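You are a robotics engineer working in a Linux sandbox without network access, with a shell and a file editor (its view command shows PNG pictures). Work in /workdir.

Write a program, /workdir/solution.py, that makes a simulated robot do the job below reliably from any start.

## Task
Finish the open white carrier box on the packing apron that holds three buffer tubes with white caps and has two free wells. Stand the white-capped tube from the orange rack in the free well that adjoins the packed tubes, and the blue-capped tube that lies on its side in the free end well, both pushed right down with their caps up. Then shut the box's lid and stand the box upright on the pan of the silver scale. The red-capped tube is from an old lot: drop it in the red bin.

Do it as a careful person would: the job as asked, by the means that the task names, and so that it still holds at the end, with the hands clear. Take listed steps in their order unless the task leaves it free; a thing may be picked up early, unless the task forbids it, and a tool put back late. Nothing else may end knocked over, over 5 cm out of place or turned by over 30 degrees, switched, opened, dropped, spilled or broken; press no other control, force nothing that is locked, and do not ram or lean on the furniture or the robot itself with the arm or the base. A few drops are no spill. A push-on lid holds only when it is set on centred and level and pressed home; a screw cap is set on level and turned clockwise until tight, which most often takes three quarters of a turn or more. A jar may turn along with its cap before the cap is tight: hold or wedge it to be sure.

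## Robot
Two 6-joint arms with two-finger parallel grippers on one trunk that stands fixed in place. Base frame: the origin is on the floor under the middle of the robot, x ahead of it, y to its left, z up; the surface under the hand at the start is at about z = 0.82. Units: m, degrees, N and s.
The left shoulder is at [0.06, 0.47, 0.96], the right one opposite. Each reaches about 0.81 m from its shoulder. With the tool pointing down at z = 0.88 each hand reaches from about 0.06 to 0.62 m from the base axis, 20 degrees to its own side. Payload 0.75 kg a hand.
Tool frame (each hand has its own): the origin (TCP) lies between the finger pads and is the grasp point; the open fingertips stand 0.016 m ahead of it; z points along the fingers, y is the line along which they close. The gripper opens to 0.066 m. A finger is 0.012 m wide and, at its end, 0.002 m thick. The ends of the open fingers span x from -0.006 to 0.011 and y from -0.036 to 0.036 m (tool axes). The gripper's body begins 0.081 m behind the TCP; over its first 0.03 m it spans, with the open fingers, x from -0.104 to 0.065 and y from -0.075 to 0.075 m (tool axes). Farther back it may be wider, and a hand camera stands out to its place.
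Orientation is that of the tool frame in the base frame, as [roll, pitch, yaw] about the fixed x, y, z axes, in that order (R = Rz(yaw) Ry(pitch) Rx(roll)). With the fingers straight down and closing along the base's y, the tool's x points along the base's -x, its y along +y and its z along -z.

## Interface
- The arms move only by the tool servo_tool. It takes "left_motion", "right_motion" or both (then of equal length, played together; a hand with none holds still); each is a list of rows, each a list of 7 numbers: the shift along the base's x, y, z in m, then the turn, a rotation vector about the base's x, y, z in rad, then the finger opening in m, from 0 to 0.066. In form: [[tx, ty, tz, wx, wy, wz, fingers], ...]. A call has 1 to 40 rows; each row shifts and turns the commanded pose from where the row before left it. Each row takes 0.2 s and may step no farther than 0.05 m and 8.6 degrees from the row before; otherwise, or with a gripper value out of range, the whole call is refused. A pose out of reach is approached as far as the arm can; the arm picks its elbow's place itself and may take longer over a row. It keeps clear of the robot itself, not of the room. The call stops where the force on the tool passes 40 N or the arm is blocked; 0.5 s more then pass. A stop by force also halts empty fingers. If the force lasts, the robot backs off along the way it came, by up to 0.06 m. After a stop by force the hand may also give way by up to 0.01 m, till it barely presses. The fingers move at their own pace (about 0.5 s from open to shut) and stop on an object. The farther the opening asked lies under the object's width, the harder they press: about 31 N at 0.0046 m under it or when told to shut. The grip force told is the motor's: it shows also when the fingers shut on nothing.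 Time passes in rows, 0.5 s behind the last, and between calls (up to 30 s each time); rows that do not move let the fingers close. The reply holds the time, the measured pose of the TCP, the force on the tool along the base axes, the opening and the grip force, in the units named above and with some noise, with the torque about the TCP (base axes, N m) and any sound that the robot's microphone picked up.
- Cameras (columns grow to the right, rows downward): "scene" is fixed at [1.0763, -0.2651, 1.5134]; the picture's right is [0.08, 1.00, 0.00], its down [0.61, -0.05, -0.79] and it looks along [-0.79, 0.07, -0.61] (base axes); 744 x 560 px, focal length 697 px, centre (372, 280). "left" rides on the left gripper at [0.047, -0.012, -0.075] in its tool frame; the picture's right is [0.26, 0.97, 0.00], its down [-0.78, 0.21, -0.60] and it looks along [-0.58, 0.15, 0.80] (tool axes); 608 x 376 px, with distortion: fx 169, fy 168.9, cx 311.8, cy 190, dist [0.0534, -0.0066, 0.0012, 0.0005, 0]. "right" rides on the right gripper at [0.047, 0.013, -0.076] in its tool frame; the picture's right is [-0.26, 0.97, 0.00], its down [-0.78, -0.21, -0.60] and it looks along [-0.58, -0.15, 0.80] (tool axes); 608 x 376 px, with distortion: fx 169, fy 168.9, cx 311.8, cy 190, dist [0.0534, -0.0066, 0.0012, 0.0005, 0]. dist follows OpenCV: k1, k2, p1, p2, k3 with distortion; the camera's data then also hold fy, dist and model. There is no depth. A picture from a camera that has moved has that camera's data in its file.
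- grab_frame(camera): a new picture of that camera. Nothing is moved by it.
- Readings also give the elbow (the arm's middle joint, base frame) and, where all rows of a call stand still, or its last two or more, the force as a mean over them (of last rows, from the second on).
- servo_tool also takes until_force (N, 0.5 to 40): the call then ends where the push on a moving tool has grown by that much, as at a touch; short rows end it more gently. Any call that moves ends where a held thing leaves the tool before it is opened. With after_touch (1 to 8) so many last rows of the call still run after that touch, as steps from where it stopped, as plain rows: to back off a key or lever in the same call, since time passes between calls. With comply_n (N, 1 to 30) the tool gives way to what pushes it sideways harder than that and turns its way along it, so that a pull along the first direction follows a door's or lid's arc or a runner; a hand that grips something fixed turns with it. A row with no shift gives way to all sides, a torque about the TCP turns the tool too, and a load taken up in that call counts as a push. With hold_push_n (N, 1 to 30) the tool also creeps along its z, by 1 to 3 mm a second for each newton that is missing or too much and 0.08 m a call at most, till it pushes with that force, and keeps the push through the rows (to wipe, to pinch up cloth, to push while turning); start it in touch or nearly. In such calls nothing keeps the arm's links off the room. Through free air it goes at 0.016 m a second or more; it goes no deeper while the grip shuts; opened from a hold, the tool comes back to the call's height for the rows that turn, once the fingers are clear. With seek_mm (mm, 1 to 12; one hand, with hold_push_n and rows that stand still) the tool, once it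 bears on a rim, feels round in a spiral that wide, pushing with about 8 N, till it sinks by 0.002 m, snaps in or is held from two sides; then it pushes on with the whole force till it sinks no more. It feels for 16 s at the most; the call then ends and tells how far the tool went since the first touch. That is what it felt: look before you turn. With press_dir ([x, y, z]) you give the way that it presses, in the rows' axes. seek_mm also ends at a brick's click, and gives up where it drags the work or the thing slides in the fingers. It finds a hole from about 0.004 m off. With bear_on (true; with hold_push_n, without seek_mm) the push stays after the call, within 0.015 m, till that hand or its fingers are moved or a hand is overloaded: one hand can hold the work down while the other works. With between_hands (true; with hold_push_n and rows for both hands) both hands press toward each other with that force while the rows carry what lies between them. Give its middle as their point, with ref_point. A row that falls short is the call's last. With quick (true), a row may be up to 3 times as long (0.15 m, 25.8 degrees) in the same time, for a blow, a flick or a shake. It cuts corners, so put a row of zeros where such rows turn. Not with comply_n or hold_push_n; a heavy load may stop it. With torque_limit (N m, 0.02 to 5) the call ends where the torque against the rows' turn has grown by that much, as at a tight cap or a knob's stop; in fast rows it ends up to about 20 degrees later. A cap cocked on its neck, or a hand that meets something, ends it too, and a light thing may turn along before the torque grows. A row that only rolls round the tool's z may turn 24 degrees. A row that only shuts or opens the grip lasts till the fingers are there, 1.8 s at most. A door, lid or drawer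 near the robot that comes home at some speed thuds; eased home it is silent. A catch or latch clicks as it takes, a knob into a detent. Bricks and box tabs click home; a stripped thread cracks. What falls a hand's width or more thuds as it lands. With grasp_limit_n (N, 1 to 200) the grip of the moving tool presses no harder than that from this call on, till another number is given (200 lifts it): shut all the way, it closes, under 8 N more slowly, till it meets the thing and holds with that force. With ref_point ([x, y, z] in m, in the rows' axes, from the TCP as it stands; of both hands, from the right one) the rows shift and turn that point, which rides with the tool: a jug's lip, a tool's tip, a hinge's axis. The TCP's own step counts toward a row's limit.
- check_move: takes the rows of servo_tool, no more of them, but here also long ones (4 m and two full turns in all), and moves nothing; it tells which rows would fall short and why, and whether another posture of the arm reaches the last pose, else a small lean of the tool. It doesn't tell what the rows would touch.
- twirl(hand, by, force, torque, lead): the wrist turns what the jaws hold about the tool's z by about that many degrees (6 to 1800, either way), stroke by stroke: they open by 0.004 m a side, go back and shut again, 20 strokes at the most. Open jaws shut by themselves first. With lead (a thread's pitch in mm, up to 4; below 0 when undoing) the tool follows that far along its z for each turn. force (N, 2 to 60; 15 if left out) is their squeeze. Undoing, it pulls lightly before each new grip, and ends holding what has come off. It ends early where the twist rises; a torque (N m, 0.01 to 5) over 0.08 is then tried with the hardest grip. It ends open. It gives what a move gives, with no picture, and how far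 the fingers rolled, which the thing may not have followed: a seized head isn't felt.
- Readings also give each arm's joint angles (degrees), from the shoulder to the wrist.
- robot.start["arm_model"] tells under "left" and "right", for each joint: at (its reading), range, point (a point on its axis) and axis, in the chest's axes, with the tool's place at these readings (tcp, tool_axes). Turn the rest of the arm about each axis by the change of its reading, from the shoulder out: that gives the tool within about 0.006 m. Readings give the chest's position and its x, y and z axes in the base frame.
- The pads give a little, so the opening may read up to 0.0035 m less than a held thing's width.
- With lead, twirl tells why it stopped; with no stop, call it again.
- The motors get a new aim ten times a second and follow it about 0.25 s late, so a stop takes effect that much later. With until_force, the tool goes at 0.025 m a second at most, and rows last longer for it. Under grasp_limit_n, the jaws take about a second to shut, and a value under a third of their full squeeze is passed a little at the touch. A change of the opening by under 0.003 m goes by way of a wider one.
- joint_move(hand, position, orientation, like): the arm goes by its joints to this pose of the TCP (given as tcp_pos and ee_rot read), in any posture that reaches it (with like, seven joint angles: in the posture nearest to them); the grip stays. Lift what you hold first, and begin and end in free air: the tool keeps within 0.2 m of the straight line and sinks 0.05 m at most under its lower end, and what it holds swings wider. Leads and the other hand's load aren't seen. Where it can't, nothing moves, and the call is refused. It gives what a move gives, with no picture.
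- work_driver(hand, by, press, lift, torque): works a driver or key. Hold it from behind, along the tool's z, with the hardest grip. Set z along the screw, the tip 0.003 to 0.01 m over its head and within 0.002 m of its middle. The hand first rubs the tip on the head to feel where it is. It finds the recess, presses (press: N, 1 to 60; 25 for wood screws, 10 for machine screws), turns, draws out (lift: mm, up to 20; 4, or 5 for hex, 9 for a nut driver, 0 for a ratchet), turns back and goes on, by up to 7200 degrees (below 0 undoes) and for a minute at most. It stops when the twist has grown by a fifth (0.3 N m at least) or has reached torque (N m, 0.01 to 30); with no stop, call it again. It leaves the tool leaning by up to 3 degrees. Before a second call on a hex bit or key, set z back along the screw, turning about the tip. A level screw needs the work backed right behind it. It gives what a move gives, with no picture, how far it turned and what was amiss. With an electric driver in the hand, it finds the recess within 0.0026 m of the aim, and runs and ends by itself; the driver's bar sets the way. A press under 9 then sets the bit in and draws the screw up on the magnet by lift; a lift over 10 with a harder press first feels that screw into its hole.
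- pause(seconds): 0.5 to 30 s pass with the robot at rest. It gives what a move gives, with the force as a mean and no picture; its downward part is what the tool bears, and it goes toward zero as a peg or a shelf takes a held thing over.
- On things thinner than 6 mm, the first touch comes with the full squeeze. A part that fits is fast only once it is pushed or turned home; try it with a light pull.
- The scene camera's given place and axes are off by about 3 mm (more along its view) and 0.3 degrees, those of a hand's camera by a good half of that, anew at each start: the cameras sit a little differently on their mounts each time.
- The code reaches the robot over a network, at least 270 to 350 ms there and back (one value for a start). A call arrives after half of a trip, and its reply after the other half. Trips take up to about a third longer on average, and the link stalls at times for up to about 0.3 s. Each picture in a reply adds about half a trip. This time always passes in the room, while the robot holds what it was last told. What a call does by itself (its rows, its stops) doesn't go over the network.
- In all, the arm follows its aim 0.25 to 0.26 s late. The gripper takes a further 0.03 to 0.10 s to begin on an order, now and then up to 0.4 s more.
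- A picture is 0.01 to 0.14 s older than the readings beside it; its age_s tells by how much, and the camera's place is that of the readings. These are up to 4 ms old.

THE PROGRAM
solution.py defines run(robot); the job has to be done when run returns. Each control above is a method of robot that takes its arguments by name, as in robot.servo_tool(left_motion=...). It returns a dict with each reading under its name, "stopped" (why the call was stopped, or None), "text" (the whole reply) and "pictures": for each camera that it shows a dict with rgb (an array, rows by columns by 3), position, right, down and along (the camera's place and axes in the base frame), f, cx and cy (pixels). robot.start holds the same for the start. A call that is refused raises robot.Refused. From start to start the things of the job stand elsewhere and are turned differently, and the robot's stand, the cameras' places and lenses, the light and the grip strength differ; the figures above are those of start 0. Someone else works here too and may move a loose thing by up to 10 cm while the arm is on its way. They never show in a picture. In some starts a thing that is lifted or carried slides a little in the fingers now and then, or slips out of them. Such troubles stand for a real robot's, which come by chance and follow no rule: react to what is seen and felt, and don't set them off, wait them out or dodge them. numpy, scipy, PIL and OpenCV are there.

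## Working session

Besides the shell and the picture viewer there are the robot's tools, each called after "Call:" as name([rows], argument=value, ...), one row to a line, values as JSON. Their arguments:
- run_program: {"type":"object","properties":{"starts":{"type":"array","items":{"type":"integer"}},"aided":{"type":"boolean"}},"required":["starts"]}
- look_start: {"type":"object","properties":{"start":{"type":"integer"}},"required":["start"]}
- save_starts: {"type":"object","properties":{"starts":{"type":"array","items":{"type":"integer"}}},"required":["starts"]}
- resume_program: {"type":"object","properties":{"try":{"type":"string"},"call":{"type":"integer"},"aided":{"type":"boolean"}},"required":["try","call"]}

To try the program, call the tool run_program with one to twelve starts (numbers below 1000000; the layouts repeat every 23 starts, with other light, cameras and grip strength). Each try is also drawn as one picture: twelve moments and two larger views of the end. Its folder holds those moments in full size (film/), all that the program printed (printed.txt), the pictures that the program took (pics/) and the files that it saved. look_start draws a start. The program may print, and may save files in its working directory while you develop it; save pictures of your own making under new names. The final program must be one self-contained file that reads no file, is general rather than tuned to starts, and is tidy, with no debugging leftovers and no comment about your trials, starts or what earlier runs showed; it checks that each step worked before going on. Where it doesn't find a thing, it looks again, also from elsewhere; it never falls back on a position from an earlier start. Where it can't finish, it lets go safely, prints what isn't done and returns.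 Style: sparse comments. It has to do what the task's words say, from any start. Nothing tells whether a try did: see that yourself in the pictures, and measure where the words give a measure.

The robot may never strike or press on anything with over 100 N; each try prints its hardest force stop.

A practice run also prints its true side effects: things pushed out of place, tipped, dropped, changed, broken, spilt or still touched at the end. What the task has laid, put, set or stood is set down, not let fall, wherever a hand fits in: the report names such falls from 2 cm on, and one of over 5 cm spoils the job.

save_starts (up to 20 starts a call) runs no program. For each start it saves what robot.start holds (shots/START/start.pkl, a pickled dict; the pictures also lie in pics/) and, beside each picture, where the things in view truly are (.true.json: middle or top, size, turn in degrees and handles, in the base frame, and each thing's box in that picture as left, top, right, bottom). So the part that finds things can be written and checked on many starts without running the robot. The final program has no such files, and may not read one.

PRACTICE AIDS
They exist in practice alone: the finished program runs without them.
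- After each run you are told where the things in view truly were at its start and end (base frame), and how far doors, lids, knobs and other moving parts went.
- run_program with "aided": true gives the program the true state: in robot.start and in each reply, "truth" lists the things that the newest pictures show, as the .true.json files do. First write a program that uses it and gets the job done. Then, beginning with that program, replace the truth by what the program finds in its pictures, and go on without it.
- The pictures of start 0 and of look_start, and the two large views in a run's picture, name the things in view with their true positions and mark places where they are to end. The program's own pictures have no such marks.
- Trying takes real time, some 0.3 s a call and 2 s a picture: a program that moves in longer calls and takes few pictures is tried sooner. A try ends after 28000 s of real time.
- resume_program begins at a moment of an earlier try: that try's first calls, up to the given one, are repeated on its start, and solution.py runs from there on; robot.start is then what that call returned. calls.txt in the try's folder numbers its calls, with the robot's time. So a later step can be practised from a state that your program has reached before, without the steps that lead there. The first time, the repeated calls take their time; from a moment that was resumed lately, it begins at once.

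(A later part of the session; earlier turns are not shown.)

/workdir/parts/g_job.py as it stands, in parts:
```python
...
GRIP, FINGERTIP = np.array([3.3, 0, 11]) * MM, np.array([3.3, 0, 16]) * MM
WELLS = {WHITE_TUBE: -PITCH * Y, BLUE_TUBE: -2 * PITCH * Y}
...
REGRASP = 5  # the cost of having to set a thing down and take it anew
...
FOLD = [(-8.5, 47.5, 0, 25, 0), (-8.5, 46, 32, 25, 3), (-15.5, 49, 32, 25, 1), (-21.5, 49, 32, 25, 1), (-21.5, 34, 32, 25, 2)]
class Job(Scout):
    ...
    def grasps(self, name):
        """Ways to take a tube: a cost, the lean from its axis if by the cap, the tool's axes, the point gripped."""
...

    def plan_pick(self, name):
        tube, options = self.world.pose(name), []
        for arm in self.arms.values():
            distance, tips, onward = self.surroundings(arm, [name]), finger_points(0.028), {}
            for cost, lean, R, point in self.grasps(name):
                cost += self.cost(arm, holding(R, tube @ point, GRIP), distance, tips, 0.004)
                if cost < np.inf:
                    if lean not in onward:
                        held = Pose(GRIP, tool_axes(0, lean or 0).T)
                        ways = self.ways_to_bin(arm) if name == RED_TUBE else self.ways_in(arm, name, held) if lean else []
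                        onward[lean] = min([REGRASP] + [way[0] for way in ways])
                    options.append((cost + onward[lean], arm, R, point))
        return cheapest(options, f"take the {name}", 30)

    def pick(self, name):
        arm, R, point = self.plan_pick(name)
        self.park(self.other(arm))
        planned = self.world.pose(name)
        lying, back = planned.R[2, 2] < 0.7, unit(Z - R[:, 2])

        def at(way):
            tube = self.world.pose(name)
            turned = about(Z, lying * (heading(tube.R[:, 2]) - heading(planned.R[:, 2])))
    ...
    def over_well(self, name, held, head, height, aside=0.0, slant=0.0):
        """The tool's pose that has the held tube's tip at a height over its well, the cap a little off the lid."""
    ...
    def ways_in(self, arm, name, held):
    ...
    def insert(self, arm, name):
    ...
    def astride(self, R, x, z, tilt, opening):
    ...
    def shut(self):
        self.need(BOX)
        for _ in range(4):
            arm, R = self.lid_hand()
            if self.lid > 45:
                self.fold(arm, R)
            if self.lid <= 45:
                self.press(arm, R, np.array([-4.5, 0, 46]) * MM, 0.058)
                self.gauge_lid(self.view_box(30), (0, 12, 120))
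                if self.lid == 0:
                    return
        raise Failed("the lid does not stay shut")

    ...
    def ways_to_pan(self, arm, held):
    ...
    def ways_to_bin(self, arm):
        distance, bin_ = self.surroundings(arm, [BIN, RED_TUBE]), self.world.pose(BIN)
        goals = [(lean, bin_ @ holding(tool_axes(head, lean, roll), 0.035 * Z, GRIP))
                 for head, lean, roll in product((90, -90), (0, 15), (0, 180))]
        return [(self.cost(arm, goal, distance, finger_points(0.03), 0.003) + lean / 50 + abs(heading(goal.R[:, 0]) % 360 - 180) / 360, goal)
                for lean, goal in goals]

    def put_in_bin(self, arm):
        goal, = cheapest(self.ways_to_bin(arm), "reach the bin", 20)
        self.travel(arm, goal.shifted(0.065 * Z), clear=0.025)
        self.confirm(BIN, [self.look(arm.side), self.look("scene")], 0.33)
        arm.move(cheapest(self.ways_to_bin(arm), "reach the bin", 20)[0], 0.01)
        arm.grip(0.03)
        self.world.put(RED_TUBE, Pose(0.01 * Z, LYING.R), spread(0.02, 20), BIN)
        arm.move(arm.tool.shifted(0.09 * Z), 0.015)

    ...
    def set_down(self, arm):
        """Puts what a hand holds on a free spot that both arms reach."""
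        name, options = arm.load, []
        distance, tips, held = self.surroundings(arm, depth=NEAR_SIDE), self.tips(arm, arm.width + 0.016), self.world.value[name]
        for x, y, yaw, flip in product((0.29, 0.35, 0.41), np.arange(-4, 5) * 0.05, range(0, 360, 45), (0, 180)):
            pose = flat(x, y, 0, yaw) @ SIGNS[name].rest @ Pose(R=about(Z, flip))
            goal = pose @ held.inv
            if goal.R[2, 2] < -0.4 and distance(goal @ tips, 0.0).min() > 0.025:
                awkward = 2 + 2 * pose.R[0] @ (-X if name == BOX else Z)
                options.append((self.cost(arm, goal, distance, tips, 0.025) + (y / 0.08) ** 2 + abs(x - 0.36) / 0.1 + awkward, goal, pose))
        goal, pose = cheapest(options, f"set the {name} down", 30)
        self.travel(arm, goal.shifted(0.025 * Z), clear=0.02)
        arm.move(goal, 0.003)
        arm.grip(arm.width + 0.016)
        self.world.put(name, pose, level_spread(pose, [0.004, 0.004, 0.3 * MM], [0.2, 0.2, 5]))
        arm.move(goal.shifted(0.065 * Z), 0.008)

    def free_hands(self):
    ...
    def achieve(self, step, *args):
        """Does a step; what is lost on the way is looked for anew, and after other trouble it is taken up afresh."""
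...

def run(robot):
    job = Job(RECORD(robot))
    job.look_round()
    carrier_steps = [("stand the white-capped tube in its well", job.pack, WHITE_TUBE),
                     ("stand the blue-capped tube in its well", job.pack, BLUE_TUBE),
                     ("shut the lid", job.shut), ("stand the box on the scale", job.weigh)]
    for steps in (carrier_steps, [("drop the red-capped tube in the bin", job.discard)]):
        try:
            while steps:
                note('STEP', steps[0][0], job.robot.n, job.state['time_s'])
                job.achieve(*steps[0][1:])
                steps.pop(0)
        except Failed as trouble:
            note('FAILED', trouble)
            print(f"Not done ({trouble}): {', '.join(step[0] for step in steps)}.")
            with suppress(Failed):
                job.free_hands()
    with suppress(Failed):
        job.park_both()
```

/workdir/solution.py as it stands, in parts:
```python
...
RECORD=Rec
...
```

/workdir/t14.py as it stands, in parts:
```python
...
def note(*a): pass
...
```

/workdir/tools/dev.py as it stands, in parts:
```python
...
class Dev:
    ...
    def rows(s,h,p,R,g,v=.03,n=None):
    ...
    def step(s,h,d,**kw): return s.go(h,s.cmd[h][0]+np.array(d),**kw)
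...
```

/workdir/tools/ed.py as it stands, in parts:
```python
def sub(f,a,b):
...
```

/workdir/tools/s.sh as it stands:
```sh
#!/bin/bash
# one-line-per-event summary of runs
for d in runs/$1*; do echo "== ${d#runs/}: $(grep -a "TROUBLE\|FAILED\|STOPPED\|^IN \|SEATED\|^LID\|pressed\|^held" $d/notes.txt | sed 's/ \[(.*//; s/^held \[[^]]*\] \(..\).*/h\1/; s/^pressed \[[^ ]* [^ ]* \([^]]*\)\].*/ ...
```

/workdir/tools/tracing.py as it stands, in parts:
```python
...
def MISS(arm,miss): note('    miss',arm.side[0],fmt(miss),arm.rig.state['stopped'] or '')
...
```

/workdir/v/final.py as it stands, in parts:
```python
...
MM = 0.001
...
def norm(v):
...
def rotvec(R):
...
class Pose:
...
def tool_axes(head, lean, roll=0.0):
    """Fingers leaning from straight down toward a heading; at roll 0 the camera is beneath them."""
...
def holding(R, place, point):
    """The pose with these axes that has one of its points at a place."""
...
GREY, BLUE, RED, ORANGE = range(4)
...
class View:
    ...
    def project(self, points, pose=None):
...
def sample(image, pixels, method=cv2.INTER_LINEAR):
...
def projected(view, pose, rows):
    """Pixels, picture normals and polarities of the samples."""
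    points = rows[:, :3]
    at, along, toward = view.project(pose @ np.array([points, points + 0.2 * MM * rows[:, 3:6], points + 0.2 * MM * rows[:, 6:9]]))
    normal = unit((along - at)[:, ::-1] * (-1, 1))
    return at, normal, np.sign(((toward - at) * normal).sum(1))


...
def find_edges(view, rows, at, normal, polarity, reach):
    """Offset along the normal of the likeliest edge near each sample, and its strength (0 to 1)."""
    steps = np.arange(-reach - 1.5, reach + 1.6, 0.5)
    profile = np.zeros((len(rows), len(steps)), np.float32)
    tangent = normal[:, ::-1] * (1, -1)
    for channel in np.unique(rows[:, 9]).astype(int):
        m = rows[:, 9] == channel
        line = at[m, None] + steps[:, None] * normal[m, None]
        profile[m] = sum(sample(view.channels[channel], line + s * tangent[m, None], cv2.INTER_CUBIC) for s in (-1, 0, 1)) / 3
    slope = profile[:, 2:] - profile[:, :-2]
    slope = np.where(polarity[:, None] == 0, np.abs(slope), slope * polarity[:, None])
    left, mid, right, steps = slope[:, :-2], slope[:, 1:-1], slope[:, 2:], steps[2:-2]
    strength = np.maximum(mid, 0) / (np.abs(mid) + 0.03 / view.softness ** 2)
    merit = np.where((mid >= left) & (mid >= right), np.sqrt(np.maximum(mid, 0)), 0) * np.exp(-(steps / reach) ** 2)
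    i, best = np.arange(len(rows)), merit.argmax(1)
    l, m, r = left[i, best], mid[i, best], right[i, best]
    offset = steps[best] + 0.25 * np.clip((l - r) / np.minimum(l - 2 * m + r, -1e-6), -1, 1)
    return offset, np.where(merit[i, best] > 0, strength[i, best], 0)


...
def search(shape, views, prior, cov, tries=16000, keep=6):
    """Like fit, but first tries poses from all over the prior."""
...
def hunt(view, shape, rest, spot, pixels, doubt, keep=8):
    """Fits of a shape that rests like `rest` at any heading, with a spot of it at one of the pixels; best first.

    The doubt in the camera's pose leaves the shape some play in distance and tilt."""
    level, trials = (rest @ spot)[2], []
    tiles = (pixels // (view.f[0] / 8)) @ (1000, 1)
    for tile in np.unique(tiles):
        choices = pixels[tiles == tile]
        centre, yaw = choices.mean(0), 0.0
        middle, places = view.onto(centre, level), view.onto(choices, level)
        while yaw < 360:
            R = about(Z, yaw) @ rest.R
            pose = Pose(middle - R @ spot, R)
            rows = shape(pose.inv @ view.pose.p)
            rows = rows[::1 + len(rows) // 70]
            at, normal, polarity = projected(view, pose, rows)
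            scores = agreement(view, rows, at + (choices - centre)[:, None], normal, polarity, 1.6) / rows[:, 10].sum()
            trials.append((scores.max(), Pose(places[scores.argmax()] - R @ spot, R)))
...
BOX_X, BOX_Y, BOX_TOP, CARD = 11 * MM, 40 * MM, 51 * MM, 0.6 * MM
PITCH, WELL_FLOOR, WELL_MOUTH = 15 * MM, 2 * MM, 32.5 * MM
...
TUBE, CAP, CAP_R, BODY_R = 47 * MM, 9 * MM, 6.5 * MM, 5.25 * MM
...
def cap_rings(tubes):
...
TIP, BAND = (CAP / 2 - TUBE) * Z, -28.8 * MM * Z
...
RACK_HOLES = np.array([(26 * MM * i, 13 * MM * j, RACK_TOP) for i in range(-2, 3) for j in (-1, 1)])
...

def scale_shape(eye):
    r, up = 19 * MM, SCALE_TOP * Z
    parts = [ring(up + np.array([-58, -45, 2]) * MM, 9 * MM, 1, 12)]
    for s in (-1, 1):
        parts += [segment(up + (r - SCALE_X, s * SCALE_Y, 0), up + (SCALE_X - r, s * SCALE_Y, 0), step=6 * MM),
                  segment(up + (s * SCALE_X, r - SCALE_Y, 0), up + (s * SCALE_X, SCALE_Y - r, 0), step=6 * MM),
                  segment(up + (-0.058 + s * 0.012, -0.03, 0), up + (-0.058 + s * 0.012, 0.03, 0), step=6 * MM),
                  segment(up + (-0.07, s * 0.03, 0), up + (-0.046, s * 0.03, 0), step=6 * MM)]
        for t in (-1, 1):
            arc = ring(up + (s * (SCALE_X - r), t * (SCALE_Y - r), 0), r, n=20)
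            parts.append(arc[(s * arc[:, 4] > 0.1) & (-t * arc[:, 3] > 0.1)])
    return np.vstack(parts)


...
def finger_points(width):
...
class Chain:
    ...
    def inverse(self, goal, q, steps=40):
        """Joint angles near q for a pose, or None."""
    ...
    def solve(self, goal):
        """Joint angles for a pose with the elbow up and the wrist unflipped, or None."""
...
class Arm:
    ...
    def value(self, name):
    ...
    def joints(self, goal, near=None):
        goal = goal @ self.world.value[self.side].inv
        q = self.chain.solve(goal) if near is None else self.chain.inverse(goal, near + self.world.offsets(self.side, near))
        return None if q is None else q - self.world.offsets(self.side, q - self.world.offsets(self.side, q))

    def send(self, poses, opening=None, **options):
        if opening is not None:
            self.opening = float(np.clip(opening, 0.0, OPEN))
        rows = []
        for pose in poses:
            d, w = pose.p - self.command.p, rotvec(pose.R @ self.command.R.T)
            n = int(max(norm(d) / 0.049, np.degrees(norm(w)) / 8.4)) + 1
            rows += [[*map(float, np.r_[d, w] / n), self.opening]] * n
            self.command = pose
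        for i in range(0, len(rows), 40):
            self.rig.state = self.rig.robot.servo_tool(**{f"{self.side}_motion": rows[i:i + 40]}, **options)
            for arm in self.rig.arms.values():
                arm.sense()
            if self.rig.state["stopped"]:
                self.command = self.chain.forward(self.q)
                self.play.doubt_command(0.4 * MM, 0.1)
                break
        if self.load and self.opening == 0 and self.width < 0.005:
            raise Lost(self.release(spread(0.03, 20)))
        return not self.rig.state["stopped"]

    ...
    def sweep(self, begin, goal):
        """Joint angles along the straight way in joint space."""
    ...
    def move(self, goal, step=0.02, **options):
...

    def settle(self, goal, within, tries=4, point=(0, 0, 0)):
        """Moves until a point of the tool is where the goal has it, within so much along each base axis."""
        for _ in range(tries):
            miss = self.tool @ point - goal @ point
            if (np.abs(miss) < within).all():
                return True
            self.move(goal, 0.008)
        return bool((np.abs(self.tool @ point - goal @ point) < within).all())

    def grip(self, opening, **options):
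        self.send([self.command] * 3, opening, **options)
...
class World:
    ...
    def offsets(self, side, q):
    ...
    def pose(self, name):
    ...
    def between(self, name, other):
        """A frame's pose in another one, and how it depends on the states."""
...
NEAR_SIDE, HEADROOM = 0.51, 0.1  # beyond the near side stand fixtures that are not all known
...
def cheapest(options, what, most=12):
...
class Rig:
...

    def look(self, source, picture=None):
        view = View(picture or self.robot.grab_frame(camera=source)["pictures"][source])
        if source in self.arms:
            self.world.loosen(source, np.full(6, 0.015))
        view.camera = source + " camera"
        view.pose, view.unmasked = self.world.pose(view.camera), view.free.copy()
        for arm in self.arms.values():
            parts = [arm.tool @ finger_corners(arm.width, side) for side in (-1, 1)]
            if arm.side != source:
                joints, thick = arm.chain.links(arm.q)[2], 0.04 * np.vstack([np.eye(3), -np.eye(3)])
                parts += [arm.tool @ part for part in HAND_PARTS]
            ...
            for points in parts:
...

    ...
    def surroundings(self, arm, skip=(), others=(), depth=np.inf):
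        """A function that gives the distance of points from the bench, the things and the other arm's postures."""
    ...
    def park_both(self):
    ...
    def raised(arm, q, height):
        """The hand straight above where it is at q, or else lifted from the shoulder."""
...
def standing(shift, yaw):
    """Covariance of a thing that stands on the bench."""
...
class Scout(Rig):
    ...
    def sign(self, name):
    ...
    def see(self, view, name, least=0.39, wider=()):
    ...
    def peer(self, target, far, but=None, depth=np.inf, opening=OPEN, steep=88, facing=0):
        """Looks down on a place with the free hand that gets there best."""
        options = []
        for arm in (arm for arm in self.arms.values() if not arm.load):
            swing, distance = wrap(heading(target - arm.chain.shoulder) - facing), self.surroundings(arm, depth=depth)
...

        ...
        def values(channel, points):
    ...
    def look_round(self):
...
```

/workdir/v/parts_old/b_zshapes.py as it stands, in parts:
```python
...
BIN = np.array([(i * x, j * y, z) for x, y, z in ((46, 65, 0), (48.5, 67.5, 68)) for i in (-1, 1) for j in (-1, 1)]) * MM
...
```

```bash
cd /workdir && for f in parts/*.py; do grep -n -v "^ *\(note\|TRACE\|MISS\|PLAN\|STOP\|ROUTE\|HUNT\|FOLDING\)(" $f | awk -v f=$f '{l=$0; sub(/^[0-9]+:/,"",l); if (length(l)>120) print f": "$0}' | sed 's/parts\///'; done; python - <<'E'
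import ast,collections,re
src=open('/workdir/v/final.py').read(); T=ast.parse(src)
names=collections.Counter(re.findall(r'[A-Za-z_]\w*',src))
for n in ast.walk(T):
    if isinstance(n,(ast.FunctionDef,ast.ClassDef)) and names[n.name]<2: print('unused def',n.name)
    if isinstance(n,ast.FunctionDef):
        st={x.id for x in ast.walk(n) if isinstance(x,ast.Name) and isinstance(x.ctx,ast.Store)}|{a.arg for a in n.args.args}
        ld={x.id for x in ast.walk(n) if isinstance(x,ast.Name) and isinstance(x.ctx,ast.Load)}
        if st-ld-{'_','self'}: print(n.name,'unused',st-ld-{'_','self'})
for n in T.body:
    if isinstance(n,ast.Assign):
        for x in ast.walk(n):
            if isinstance(x,ast.Name) and isinstance(x.ctx,ast.Store) and names[x.id]<2: print('unused global',x.id)
for a in set(re.findall(r'self\.(\w+)',src)):
    if names[a]<2: print('attr',a)
E
```

```text
b_zfit.py: 43:    at, along, toward = view.project(pose @ np.array([points, points + 0.2 * MM * rows[:, 3:6], points + 0.2 * MM * rows[:, 6:9]]))
b_zfit.py: 69:        profile[m] = sum(sample(view.channels[channel], line + s * tangent[m, None], cv2.INTER_CUBIC) for s in (-1, 0, 1)) / 3
b_zfit.py: 191:        if len(picked) < 4 * keep and all(norm(pose.p - p.p) > 0.01 or norm(rotvec(pose.R @ p.R.T)) > 0.6 for p in picked):
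b_zshapes.py: 41:    stripe += [segment((-a, s * reach, level - thick / 3), (-a, s * reach, level + thick / 3), -s * Y, BLUE, 2.5) for s in (-1, 1)]
b_zshapes.py: 45:        parts = (rim + cap_rings(tubes) if lid > 45 else []) + (stripe if eye[0] < -a - 0.25 * norm(eye - level * Z) else [])
b_zshapes.py: 80:    parts += [segment((s * BOX_X, t * BOX_Y, 0.022), (s * BOX_X, t * BOX_Y, BOX_TOP), weight=0.5) for s in (-1, 1) for t in (-1, 1)]
b_zshapes.py: 102:        for radius, level, up, cap in ((BODY_R, TIP[2], -1, False), (CAP_R, -CAP / 2, -1, True), (CAP_R, CAP / 2, 1, True)):
b_zshapes.py: 152:BIN_CORNERS = np.array([(i * x, j * y, z) for x, y, z in ((46, 65, 0), (48.5, 67.5, 68)) for i in (-1, 1) for j in (-1, 1)]) * MM
b_zshapes.py: 159:    return np.vstack([segment(a, b, 2 * middle - a - b, RED, step=7 * MM) for a, b in zip(outline, np.roll(outline, 1, 0))
b_zshapes.py: 168:    return np.array([(x, side * (width / 2 + t), z) for z, low, high, thick in FINGER for x in (low, high) for t in (0, thick)])
c_arm.py: 82:        self.cov = np.diag(np.radians(np.r_[0.08, 0.25, 0.15, 0.1, 0.1, 0.12, 0, 0.8, 0.8, 1.5, 1.5, 0, [0.1] * 6, [0] * 6]) ** 2)
c_arm.py: 148:        q = self.chain.solve(goal) if near is None else self.chain.inverse(goal, near + self.world.offsets(self.side, near))
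e_rig.py: 64:            found = search(shape, [view], prior, cov, int(np.clip(150 * play ** 2, 400, 20000)), 2 + int(min(play, 8) / 2))
e_rig.py: 163:            stops = [arm.q, self.raised(arm, arm.q, max(lift, least[0])), self.raised(arm, goal, max(lift, least[1])), goal]
e_rig.py: 164:            path = [q for a, b in zip(stops, stops[1:]) if np.abs(a - b).max() > 1e-4 for q in arm.sweep(a, b)] or [goal]
f_find.py: 198:                    close = self.peer(found.pose @ np.mean(BLOCKS[name][0], 0), sign.far, depth=np.inf if trusted else NEAR_SIDE,
f_find.py: 211:        tint = sample(view.channels[ORANGE], view.project(rack @ (RACK_HOLES[:, None] + np.outer((0, 0.004, 0.008, 0.014), Z))))
g_job.py: 15:FOLD = [(-8.5, 47.5, 0, 25, 0), (-8.5, 46, 32, 25, 3), (-15.5, 49, 32, 25, 1), (-21.5, 49, 32, 25, 1), (-21.5, 34, 32, 25, 2)]
g_job.py: 59:                        ways = self.ways_to_bin(arm) if name == RED_TUBE else self.ways_in(arm, name, held) if lean else []
g_job.py: 116:            return max(self.cost(arm, self.over_well(name, held, head, 0.031, slant=slant), distance, tips, 0.0) for slant in (0, 1))
g_job.py: 173:                arm.settle(at(WELL_MOUTH + 0.0045, aim), np.array([0.4, 0.4, 1.2]) * MM, 4, self.world.value[name] @ TIP)
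g_job.py: 224:        return self.world.pose(BOX) @ holding(tilted @ R, (np.array([x, 0, z]) + tilted @ X * opening / 2) * MM, FINGERTIP)
g_job.py: 233:                costs = [self.cost(arm, self.astride(R, *key[:4]), distance, finger_points(key[3] * MM), 0.003) for key in FOLD[::4]]
g_job.py: 314:                    options.append((cost + min(REGRASP, min(self.ways_to_pan(arm, grasp.inv))[0]) + (lean / 60) ** 2, arm, grasp))
g_job.py: 354:        if not self.see(self.peer(self.world.pose(BOX) @ (0.03 * Z), 0.17, BOX, steep=55), BOX, 0.33, [standing(0.006, 6)]):
g_job.py: 363:        return [(self.cost(arm, goal, distance, finger_points(0.03), 0.003) + lean / 50 + abs(heading(goal.R[:, 0]) % 360 - 180) / 360, goal)
g_job.py: 400:        distance, tips, held = self.surroundings(arm, depth=NEAR_SIDE), self.tips(arm, arm.width + 0.016), self.world.value[name]
g_job.py: 406:                options.append((self.cost(arm, goal, distance, tips, 0.025) + (y / 0.08) ** 2 + abs(x - 0.36) / 0.1 + awkward, goal, pose))
scale_shape unused {'eye'}
unused def run
unused def __matmul__
```

```bash
cd /workdir && cat exp_drop.py; ls exp*.py; tools/s.sh 025 | cut -c1-420; grep -a -h "TROUBLE" runs/02[0-368]*/notes.txt runs/032*/notes.txt | sed 's/) [0-9]*$//' | sort | uniq -c
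```

```text
# fault injection, development only: lets a load go part way through its first long carry
import os
_start=int(os.getcwd().split('start')[-1]) if 'start' in os.getcwd() else 0
DROPS={WHITE_TUBE:[.35,.7,.55][_start%3],RED_TUBE:.6,BLUE_TUBE:.5}
_route=Rig.route
def route(self,arm,goal,opening,clear):
    path=_route(self,arm,goal,opening,clear)
    if arm.load in DROPS:
        n=int(len(path)*DROPS.pop(arm.load)); arm.follow(path[:n]); note('FAULT drop',arm.load,arm.tool.p,self.robot.n)
        self.robot.servo_tool(**{arm.side+'_motion':[[0,0,0,0,0,0,.016]]*3})
        arm.grip(0)
        return path[n:]
    return path
Rig.route=route
note('cwd',os.getcwd())
exp0.py
exp1.py
exp2.py
exp3.py
exp4.py
exp_drop.py
exp_fold.py
exp_ins.py
== 025_start43: h36;TROUBLE Lost('the white-capped tube is not where it was') 21;TROUBLE Unreachable('no way to take the white-capped tube') 53;TROUBLE Unreachable('no way to take the white-capped tube') 53;TROUBLE Unreachable('no way to take the white-capped tube') 53;TROUBLE Unreachable('no way to take the white-capped tube') 53;TROUBLE Unreachable('no way to take the white-capped tube') 53;TROUBLE Unreachable('no 
== 025_start46: h47;TROUBLE Lost('the white-capped tube is not where it was') 27;h69;in1;S0.85 tint 0.05 proud 0.2;h63;TROUBLE Lost('the blue-capped tube is not where it was') 115;h69;in1;S0.61 tint 0.51 proud -0.3;p51.8;LID [0.66 0.57 0.3 ];h87;TROUBLE Lost('the red-capped tube is not where it was') 225;h87;bin220
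== 025_start47: h46;TROUBLE Lost('the white-capped tube is not where it was') 23;h11;TROUBLE Unreachable('no way to put the white-capped tube in') 44;h68;in1;S0.82 tint 0.02 proud 0.6;h74;TROUBLE Lost('the blue-capped tube is not where it was') 108;h80;in1;S0.55 tint 0.46 proud 1.1;p53.4;LID [0.58 0.49 0.25];h87;TROUBLE Lost('the red-capped tube is not where it was') 213;h88;bin186
== 025_start48: h46;TROUBLE Lost('the white-capped tube is not where it was') 42;TROUBLE Unreachable('no way to take the white-capped tube') 64;TROUBLE Unreachable('no way to take the white-capped tube') 64;TROUBLE Unreachable('no way to take the white-capped tube') 64;TROUBLE Unreachable('no way to take the white-capped tube') 64;TROUBLE Unreachable('no way to take the white-capped tube') 64;TROUBLE Unreachable('no 
      1 TROUBLE Lost('the blue-capped tube is not where it was'
      2 TROUBLE Lost('the box is not where it was'
      1 TROUBLE Lost('the red-capped tube is not where it was'
      1 TROUBLE Missing('the blue-capped tube is nowhere to be seen'
      3 TROUBLE Missing('the box is nowhere to be seen'
      1 TROUBLE Missing('the scale is nowhere to be seen'
      7 TROUBLE Unreachable('no way to take the blue-capped tube'
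```

```bash
cd /workdir && cp -r parts v/parts_032b && python - <<'E'
import sys; sys.path.insert(0,'tools')
from ed import *
f='b_zfit.py'
sub(f,"""    points = rows[:, :3]
    at, along, toward = view.project(pose @ np.array([points, points + 0.2 * MM * rows[:, 3:6], points + 0.2 * MM * rows[:, 6:9]]))
""","""    points, tangents, bright = rows[:, :3], 0.2 * MM * rows[:, 3:6], 0.2 * MM * rows[:, 6:9]
    at, along, toward = view.project(pose @ np.array([points, points + tangents, points + bright]))
""")
sub(f,"""        m = rows[:, 9] == channel
        line = at[m, None] + steps[:, None] * normal[m, None]
        profile[m] = sum(sample(view.channels[channel], line + s""","""        image, m = view.channels[channel], rows[:, 9] == channel
        line = at[m, None] + steps[:, None] * normal[m, None]
        profile[m] = sum(sample(image, line + s""")
sub(f,"""        if len(picked) < 4 * keep and all(norm(pose.p - p.p) > 0.01 or norm(rotvec(pose.R @ p.R.T)) > 0.6 for p in picked):
            picked.append(pose)
""","""        if all(norm(pose.p - p.p) > 0.01 or norm(rotvec(pose.R @ p.R.T)) > 0.6 for p in picked):
            picked.append(pose)
        if len(picked) == 4 * keep:
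            break
""")
f='b_zshapes.py'
sub(f,"""-s * Y, BLUE, 2.5) for s in (-1, 1)]""","""-s * Y, BLUE, 2.5)
               for s in (-1, 1)]""")
sub(f,"""        parts = (rim + cap_rings(tubes) if lid > 45 else []) + (stripe if eye[0] < -a - 0.25 * norm(eye - level * Z) else [])
""","""        parts = rim + cap_rings(tubes) if lid > 45 else []
        if eye[0] < -a - 0.25 * norm(eye - level * Z):
            parts += stripe
""")
sub(f,"""(s * BOX_X, t * BOX_Y, BOX_TOP), weight=0.5) for s in (-1, 1) for t in (-1, 1)]""","""(s * BOX_X, t * BOX_Y, BOX_TOP), weight=0.5)
              for s in (-1, 1) for t in (-1, 1)]""")
sub(f,"""        for radius, level, up, cap in ((BODY_R, TIP[2], -1, False), (CAP_R, -CAP / 2, -1, True), (CAP_R, CAP / 2, 1, True)):
""","""        for radius, level, up in ((BODY_R, TIP[2], -1), (CAP_R, -CAP / 2, -1), (CAP_R, CAP / 2, 1)):
            cap = radius == CAP_R
""")
sub(f,"""BIN_CORNERS = np.array([(i * x, j * y, z) for x, y, z in ((46, 65, 0), (48.5, 67.5, 68)) for i in (-1, 1) for j in (-1, 1)]) * MM""",
"""BIN_CORNERS = MM * np.array([(i * x, j * y, z) for x, y, z in ((46, 65, 0), (48.5, 67.5, 68))
                             for i in (-1, 1) for j in (-1, 1)])""")
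sub(f,"""step=7 * MM) for a, b in zip(outline, np.roll(outline, 1, 0))
                      if min""","""step=7 * MM)
                      for a, b in zip(outline, np.roll(outline, 1, 0)) if min""")
sub(f,"""z) for z, low, high, thick in FINGER for x in (low, high) for t in (0, thick)])""","""z)
                     for z, low, high, thick in FINGER for x in (low, high) for t in (0, thick)])""")
sub(f,"def scale_shape(eye):","def scale_shape(_eye):")
f='c_arm.py'
sub(f,"""        self.cov = np.diag(np.radians(np.r_[0.08, 0.25, 0.15, 0.1, 0.1, 0.12, 0, 0.8, 0.8, 1.5, 1.5, 0, [0.1] * 6, [0] * 6]) ** 2)
""","""        doubt = np.r_[0.08, 0.25, 0.15, 0.1, 0.1, 0.12, 0, 0.8, 0.8, 1.5, 1.5, 0, [0.1] * 6, [0] * 6]
        self.cov = np.diag(np.radians(doubt) ** 2)
""")
between(f,"        goal = goal @ self.world.value[self.side].inv\n","\n    def send","""        def offsets(q):
            return self.world.offsets(self.side, q)

        goal = goal @ self.world.value[self.side].inv
        q = self.chain.solve(goal) if near is None else self.chain.inverse(goal, near + offsets(near))
        return None if q is None else q - offsets(q - offsets(q))
""")
f='e_rig.py'
sub(f,"""            found = search(shape, [view], prior, cov, int(np.clip(150 * play ** 2, 400, 20000)), 2 + int(min(play, 8) / 2))
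""","""            tries, keep = int(np.clip(150 * play ** 2, 400, 20000)), 2 + int(min(play, 8) / 2)
            found = search(shape, [view], prior, cov, tries, keep)
""")
between(f,"            stops = [arm.q, self.raised","            places = ","""            over = [self.raised(arm, q, max(lift, height)) for q, height in zip((arm.q, goal), least)]
            legs = zip([arm.q, *over], [*over, goal])
            path = [q for a, b in legs if np.abs(a - b).max() > 1e-4 for q in arm.sweep(a, b)] or [goal]
""")
f='f_find.py'
sub(f,"""sign.far, depth=np.inf if trusted else NEAR_SIDE,
                                      steep=sign.steep)""","""sign.far,
                                      depth=np.inf if trusted else NEAR_SIDE, steep=sign.steep)""")
sub(f,"""        tint = sample(view.channels[ORANGE], view.project(rack @ (RACK_HOLES[:, None] + np.outer((0, 0.004, 0.008, 0.014), Z))))
""","""        over_holes = RACK_HOLES[:, None] + np.outer((0, 0.004, 0.008, 0.014), Z)
        tint = sample(view.channels[ORANGE], view.project(rack @ over_holes))
""")
f='g_job.py'
sub(f,"(-21.5, 49, 32, 25, 1), (-21.5, 34","(-21.5, 49, 32, 25, 1),\n        (-21.5, 34")
between(f,"    def plan_pick(self, name):","    def pick(self","""    def onward_cost(self, arm, name, lean):
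        \"\"\"How awkward it will be to deliver a tube that is taken with this lean.\"\"\"
        if name == RED_TUBE:
            ways = self.ways_to_bin(arm)
        else:
            ways = self.ways_in(arm, name, Pose(GRIP, tool_axes(0, lean).T)) if lean else []
        return min([REGRASP] + [way[0] for way in ways])

    def plan_pick(self, name):
        tube, options = self.world.pose(name), []
        for arm in self.free_arms():
            distance, tips, onward = self.surroundings(arm, [name]), finger_points(0.028), {}
            for cost, lean, R, point in self.grasps(name):
                cost += self.cost(arm, holding(R, tube @ point, GRIP), distance, tips, 0.004)
                if cost < np.inf:
                    if lean not in onward:
                        onward[lean] = self.onward_cost(arm, name, lean)
                    options.append((cost + onward[lean], arm, R, point))
        return cheapest(options, f"take the {name}", 30)

""")
sub(f,"""            return max(self.cost(arm, self.over_well(name, held, head, 0.031, slant=slant), distance, tips, 0.0) for slant in (0, 1))
""","""            goals = [self.over_well(name, held, head, 0.031, slant=slant) for slant in (0, 1)]
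            return max(self.cost(arm, goal, distance, tips, 0.0) for goal in goals)
""")
sub(f,"""                arm.settle(at(WELL_MOUTH + 0.0045, aim), np.array([0.4, 0.4, 1.2]) * MM, 4, self.world.value[name] @ TIP)
""","""                arm.settle(at(WELL_MOUTH + 0.0045, aim), np.array([0.4, 0.4, 1.2]) * MM, self.world.value[name] @ TIP)
""")
sub(f,"""        return self.world.pose(BOX) @ holding(tilted @ R, (np.array([x, 0, z]) + tilted @ X * opening / 2) * MM, FINGERTIP)
""","""        middle = np.array([x, 0, z]) + tilted @ X * opening / 2
        return self.world.pose(BOX) @ holding(tilted @ R, middle * MM, FINGERTIP)
""")
sub(f,"""        for arm in self.arms.values():
            distance = self.surroundings(arm, [BOX, *WELLS])
""","""        for arm in self.free_arms():
            distance, tips = self.surroundings(arm, [BOX, *WELLS]), finger_points(FOLD[0][3] * MM)
""")
sub(f,"""distance, finger_points(key[3] * MM), 0.003) for key in FOLD[::4]]""","""distance, tips, 0.003) for key in (FOLD[0], FOLD[-1])]""")
sub(f,"""        for arm in self.arms.values():
            distance = self.surroundings(arm, [BOX])
""","""        for arm in self.free_arms():
            distance = self.surroundings(arm, [BOX])
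""")
sub(f,"""                    options.append((cost + min(REGRASP, min(self.ways_to_pan(arm, grasp.inv))[0]) + (lean / 60) ** 2, arm, grasp))
""","""                    onward = min(REGRASP, min(self.ways_to_pan(arm, grasp.inv))[0])
                    options.append((cost + onward + (lean / 60) ** 2, arm, grasp))
""")
sub(f,"""        if not self.see(self.peer(self.world.pose(BOX) @ (0.03 * Z), 0.17, BOX, steep=55), BOX, 0.33, [standing(0.006, 6)]):
""","""        view = self.peer(self.world.pose(BOX) @ (0.03 * Z), 0.17, BOX, steep=55)
        if not self.see(view, BOX, 0.33, [standing(0.006, 6)]):
""")
between(f,"        distance, bin_ = self.surroundings(arm, [BIN, RED_TUBE])","\n    def put_in_bin","""        distance, tips, options = self.surroundings(arm, [BIN, RED_TUBE]), finger_points(0.03), []
        for head, lean, roll in product((90, -90), (0, 15), (0, 180)):
            goal = self.world.pose(BIN) @ holding(tool_axes(head, lean, roll), 0.035 * Z, GRIP)
            twist = abs(goal.yaw % 360 - 180)
            options.append((self.cost(arm, goal, distance, tips, 0.003) + lean / 50 + twist / 360, goal))
        return options
""")
sub(f,"""        name, options = arm.load, []
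        distance, tips, held = self.surroundings(arm, depth=NEAR_SIDE), self.tips(arm, arm.width + 0.016), self.world.value[name]
""","""        name, held, options = arm.load, self.world.value[arm.load], []
        distance, tips = self.surroundings(arm, depth=NEAR_SIDE), self.tips(arm, arm.width + 0.016)
""")
sub(f,"""                awkward = 2 + 2 * pose.R[0] @ (-X if name == BOX else Z)
                options.append((self.cost(arm, goal, distance, tips, 0.025) + (y / 0.08) ** 2 + abs(x - 0.36) / 0.1 + awkward, goal, pose))
""","""                awkward = 2 + 2 * pose.R[0] @ (-X if name == BOX else Z) + (y / 0.08) ** 2 + abs(x - 0.36) / 0.1
                options.append((self.cost(arm, goal, distance, tips, 0.025) + awkward, goal, pose))
""")
sub('c_arm.py',"def settle(self, goal, within, tries=4, point=(0, 0, 0)):","def settle(self, goal, within, point):")
sub('c_arm.py',"""        for _ in range(tries):
            miss = self.tool @ point - goal @ point
            MISS(self, miss)
            if (np.abs(miss) < within).all():
                return True
            self.move(goal, 0.008)
        return bool((np.abs(self.tool @ point - goal @ point) < within).all())
""","""        for _ in range(4):
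            MISS(self, self.tool @ point - goal @ point)
            if (np.abs(self.tool @ point - goal @ point) < within).all():
                break
            self.move(goal, 0.008)
""")
sub('e_rig.py',"""    def look(self, source""","""    def free_arms(self):
        return [arm for arm in self.arms.values() if not arm.load]

    def look(self, source""")
sub('f_find.py',"for arm in (arm for arm in self.arms.values() if not arm.load):","for arm in self.free_arms():")
import re
s=open('parts/g_job.py').read(); s=re.sub(r', point=(GRIP|FINGERTIP)\)',r', \1)',s); open('parts/g_job.py','w').write(s)
E
grep -n "settle(" parts/*.py; python tools/final.py v/final.py; awk 'length>120' v/final.py
```

```text
parts/c_arm.py:237:    def settle(self, goal, within, point):
parts/g_job.py:87:        arm.settle(at(0.004 * lying), 1.1 * MM, GRIP)
parts/g_job.py:181:                arm.settle(at(WELL_MOUTH + 0.0045, aim), np.array([0.4, 0.4, 1.2]) * MM, self.world.value[name] @ TIP)
parts/g_job.py:257:        arm.settle(self.astride(R, -18, 47.5, 0, 44), 1.2 * MM, FINGERTIP)
parts/g_job.py:281:        arm.settle(at(start), 0.001, FINGERTIP)
parts/g_job.py:333:        arm.settle(self.world.pose(BOX) @ grasp, 0.001, GRIP)
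1886 lines; longest 121
                costs = [self.cost(arm, self.astride(R, *key[:4]), distance, tips, 0.003) for key in (FOLD[0], FOLD[-1])]
```

```bash
cd /workdir && python - <<'E'
import sys; sys.path.insert(0,'tools')
from ed import *
f='g_job.py'
sub(f,"""                costs = [self.cost(arm, self.astride(R, *key[:4]), distance, tips, 0.003) for key in (FOLD[0], FOLD[-1])]
                options.append((sum(costs) + (lean / 40) ** 2, arm, R))
""","""                ends = [self.astride(R, *key[:4]) for key in (FOLD[0], FOLD[-1])]
                cost = sum(self.cost(arm, goal, distance, tips, 0.003) for goal in ends)
                options.append((cost + (lean / 40) ** 2, arm, R))
""")
between(f,"def run(robot):",None,'''def run(robot):
    job, troubles = Job(RECORD(robot)), (Failed, robot.Refused, np.linalg.LinAlgError)
    carrier_steps = [("stand the white-capped tube in its well", job.pack, WHITE_TUBE),
                     ("stand the blue-capped tube in its well", job.pack, BLUE_TUBE),
                     ("shut the lid", job.shut), ("stand the box on the scale", job.weigh)]
    with suppress(*troubles):
        job.look_round()
    for steps in (carrier_steps, [("drop the red-capped tube in the bin", job.discard)]):
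        try:
            while steps:
                note('STEP', steps[0][0], job.robot.n, job.state['time_s'])
                job.achieve(*steps[0][1:])
                steps.pop(0)
        except troubles as trouble:
            note('FAILED', trouble)
            print(f"Not done ({trouble}): {', '.join(step[0] for step in steps)}.")
            with suppress(*troubles):
                job.free_hands()
    with suppress(*troubles):
        job.park_both()
''')
E
python tools/final.py; cp solution.py v/sol_033.py; python - <<'E'
import importlib.util
s=importlib.util.spec_from_file_location('s','/workdir/solution.py'); m=importlib.util.module_from_spec(s); s.loader.exec_module(m); print('ok')
E
```

```text
1888 lines; longest 119
ok
```

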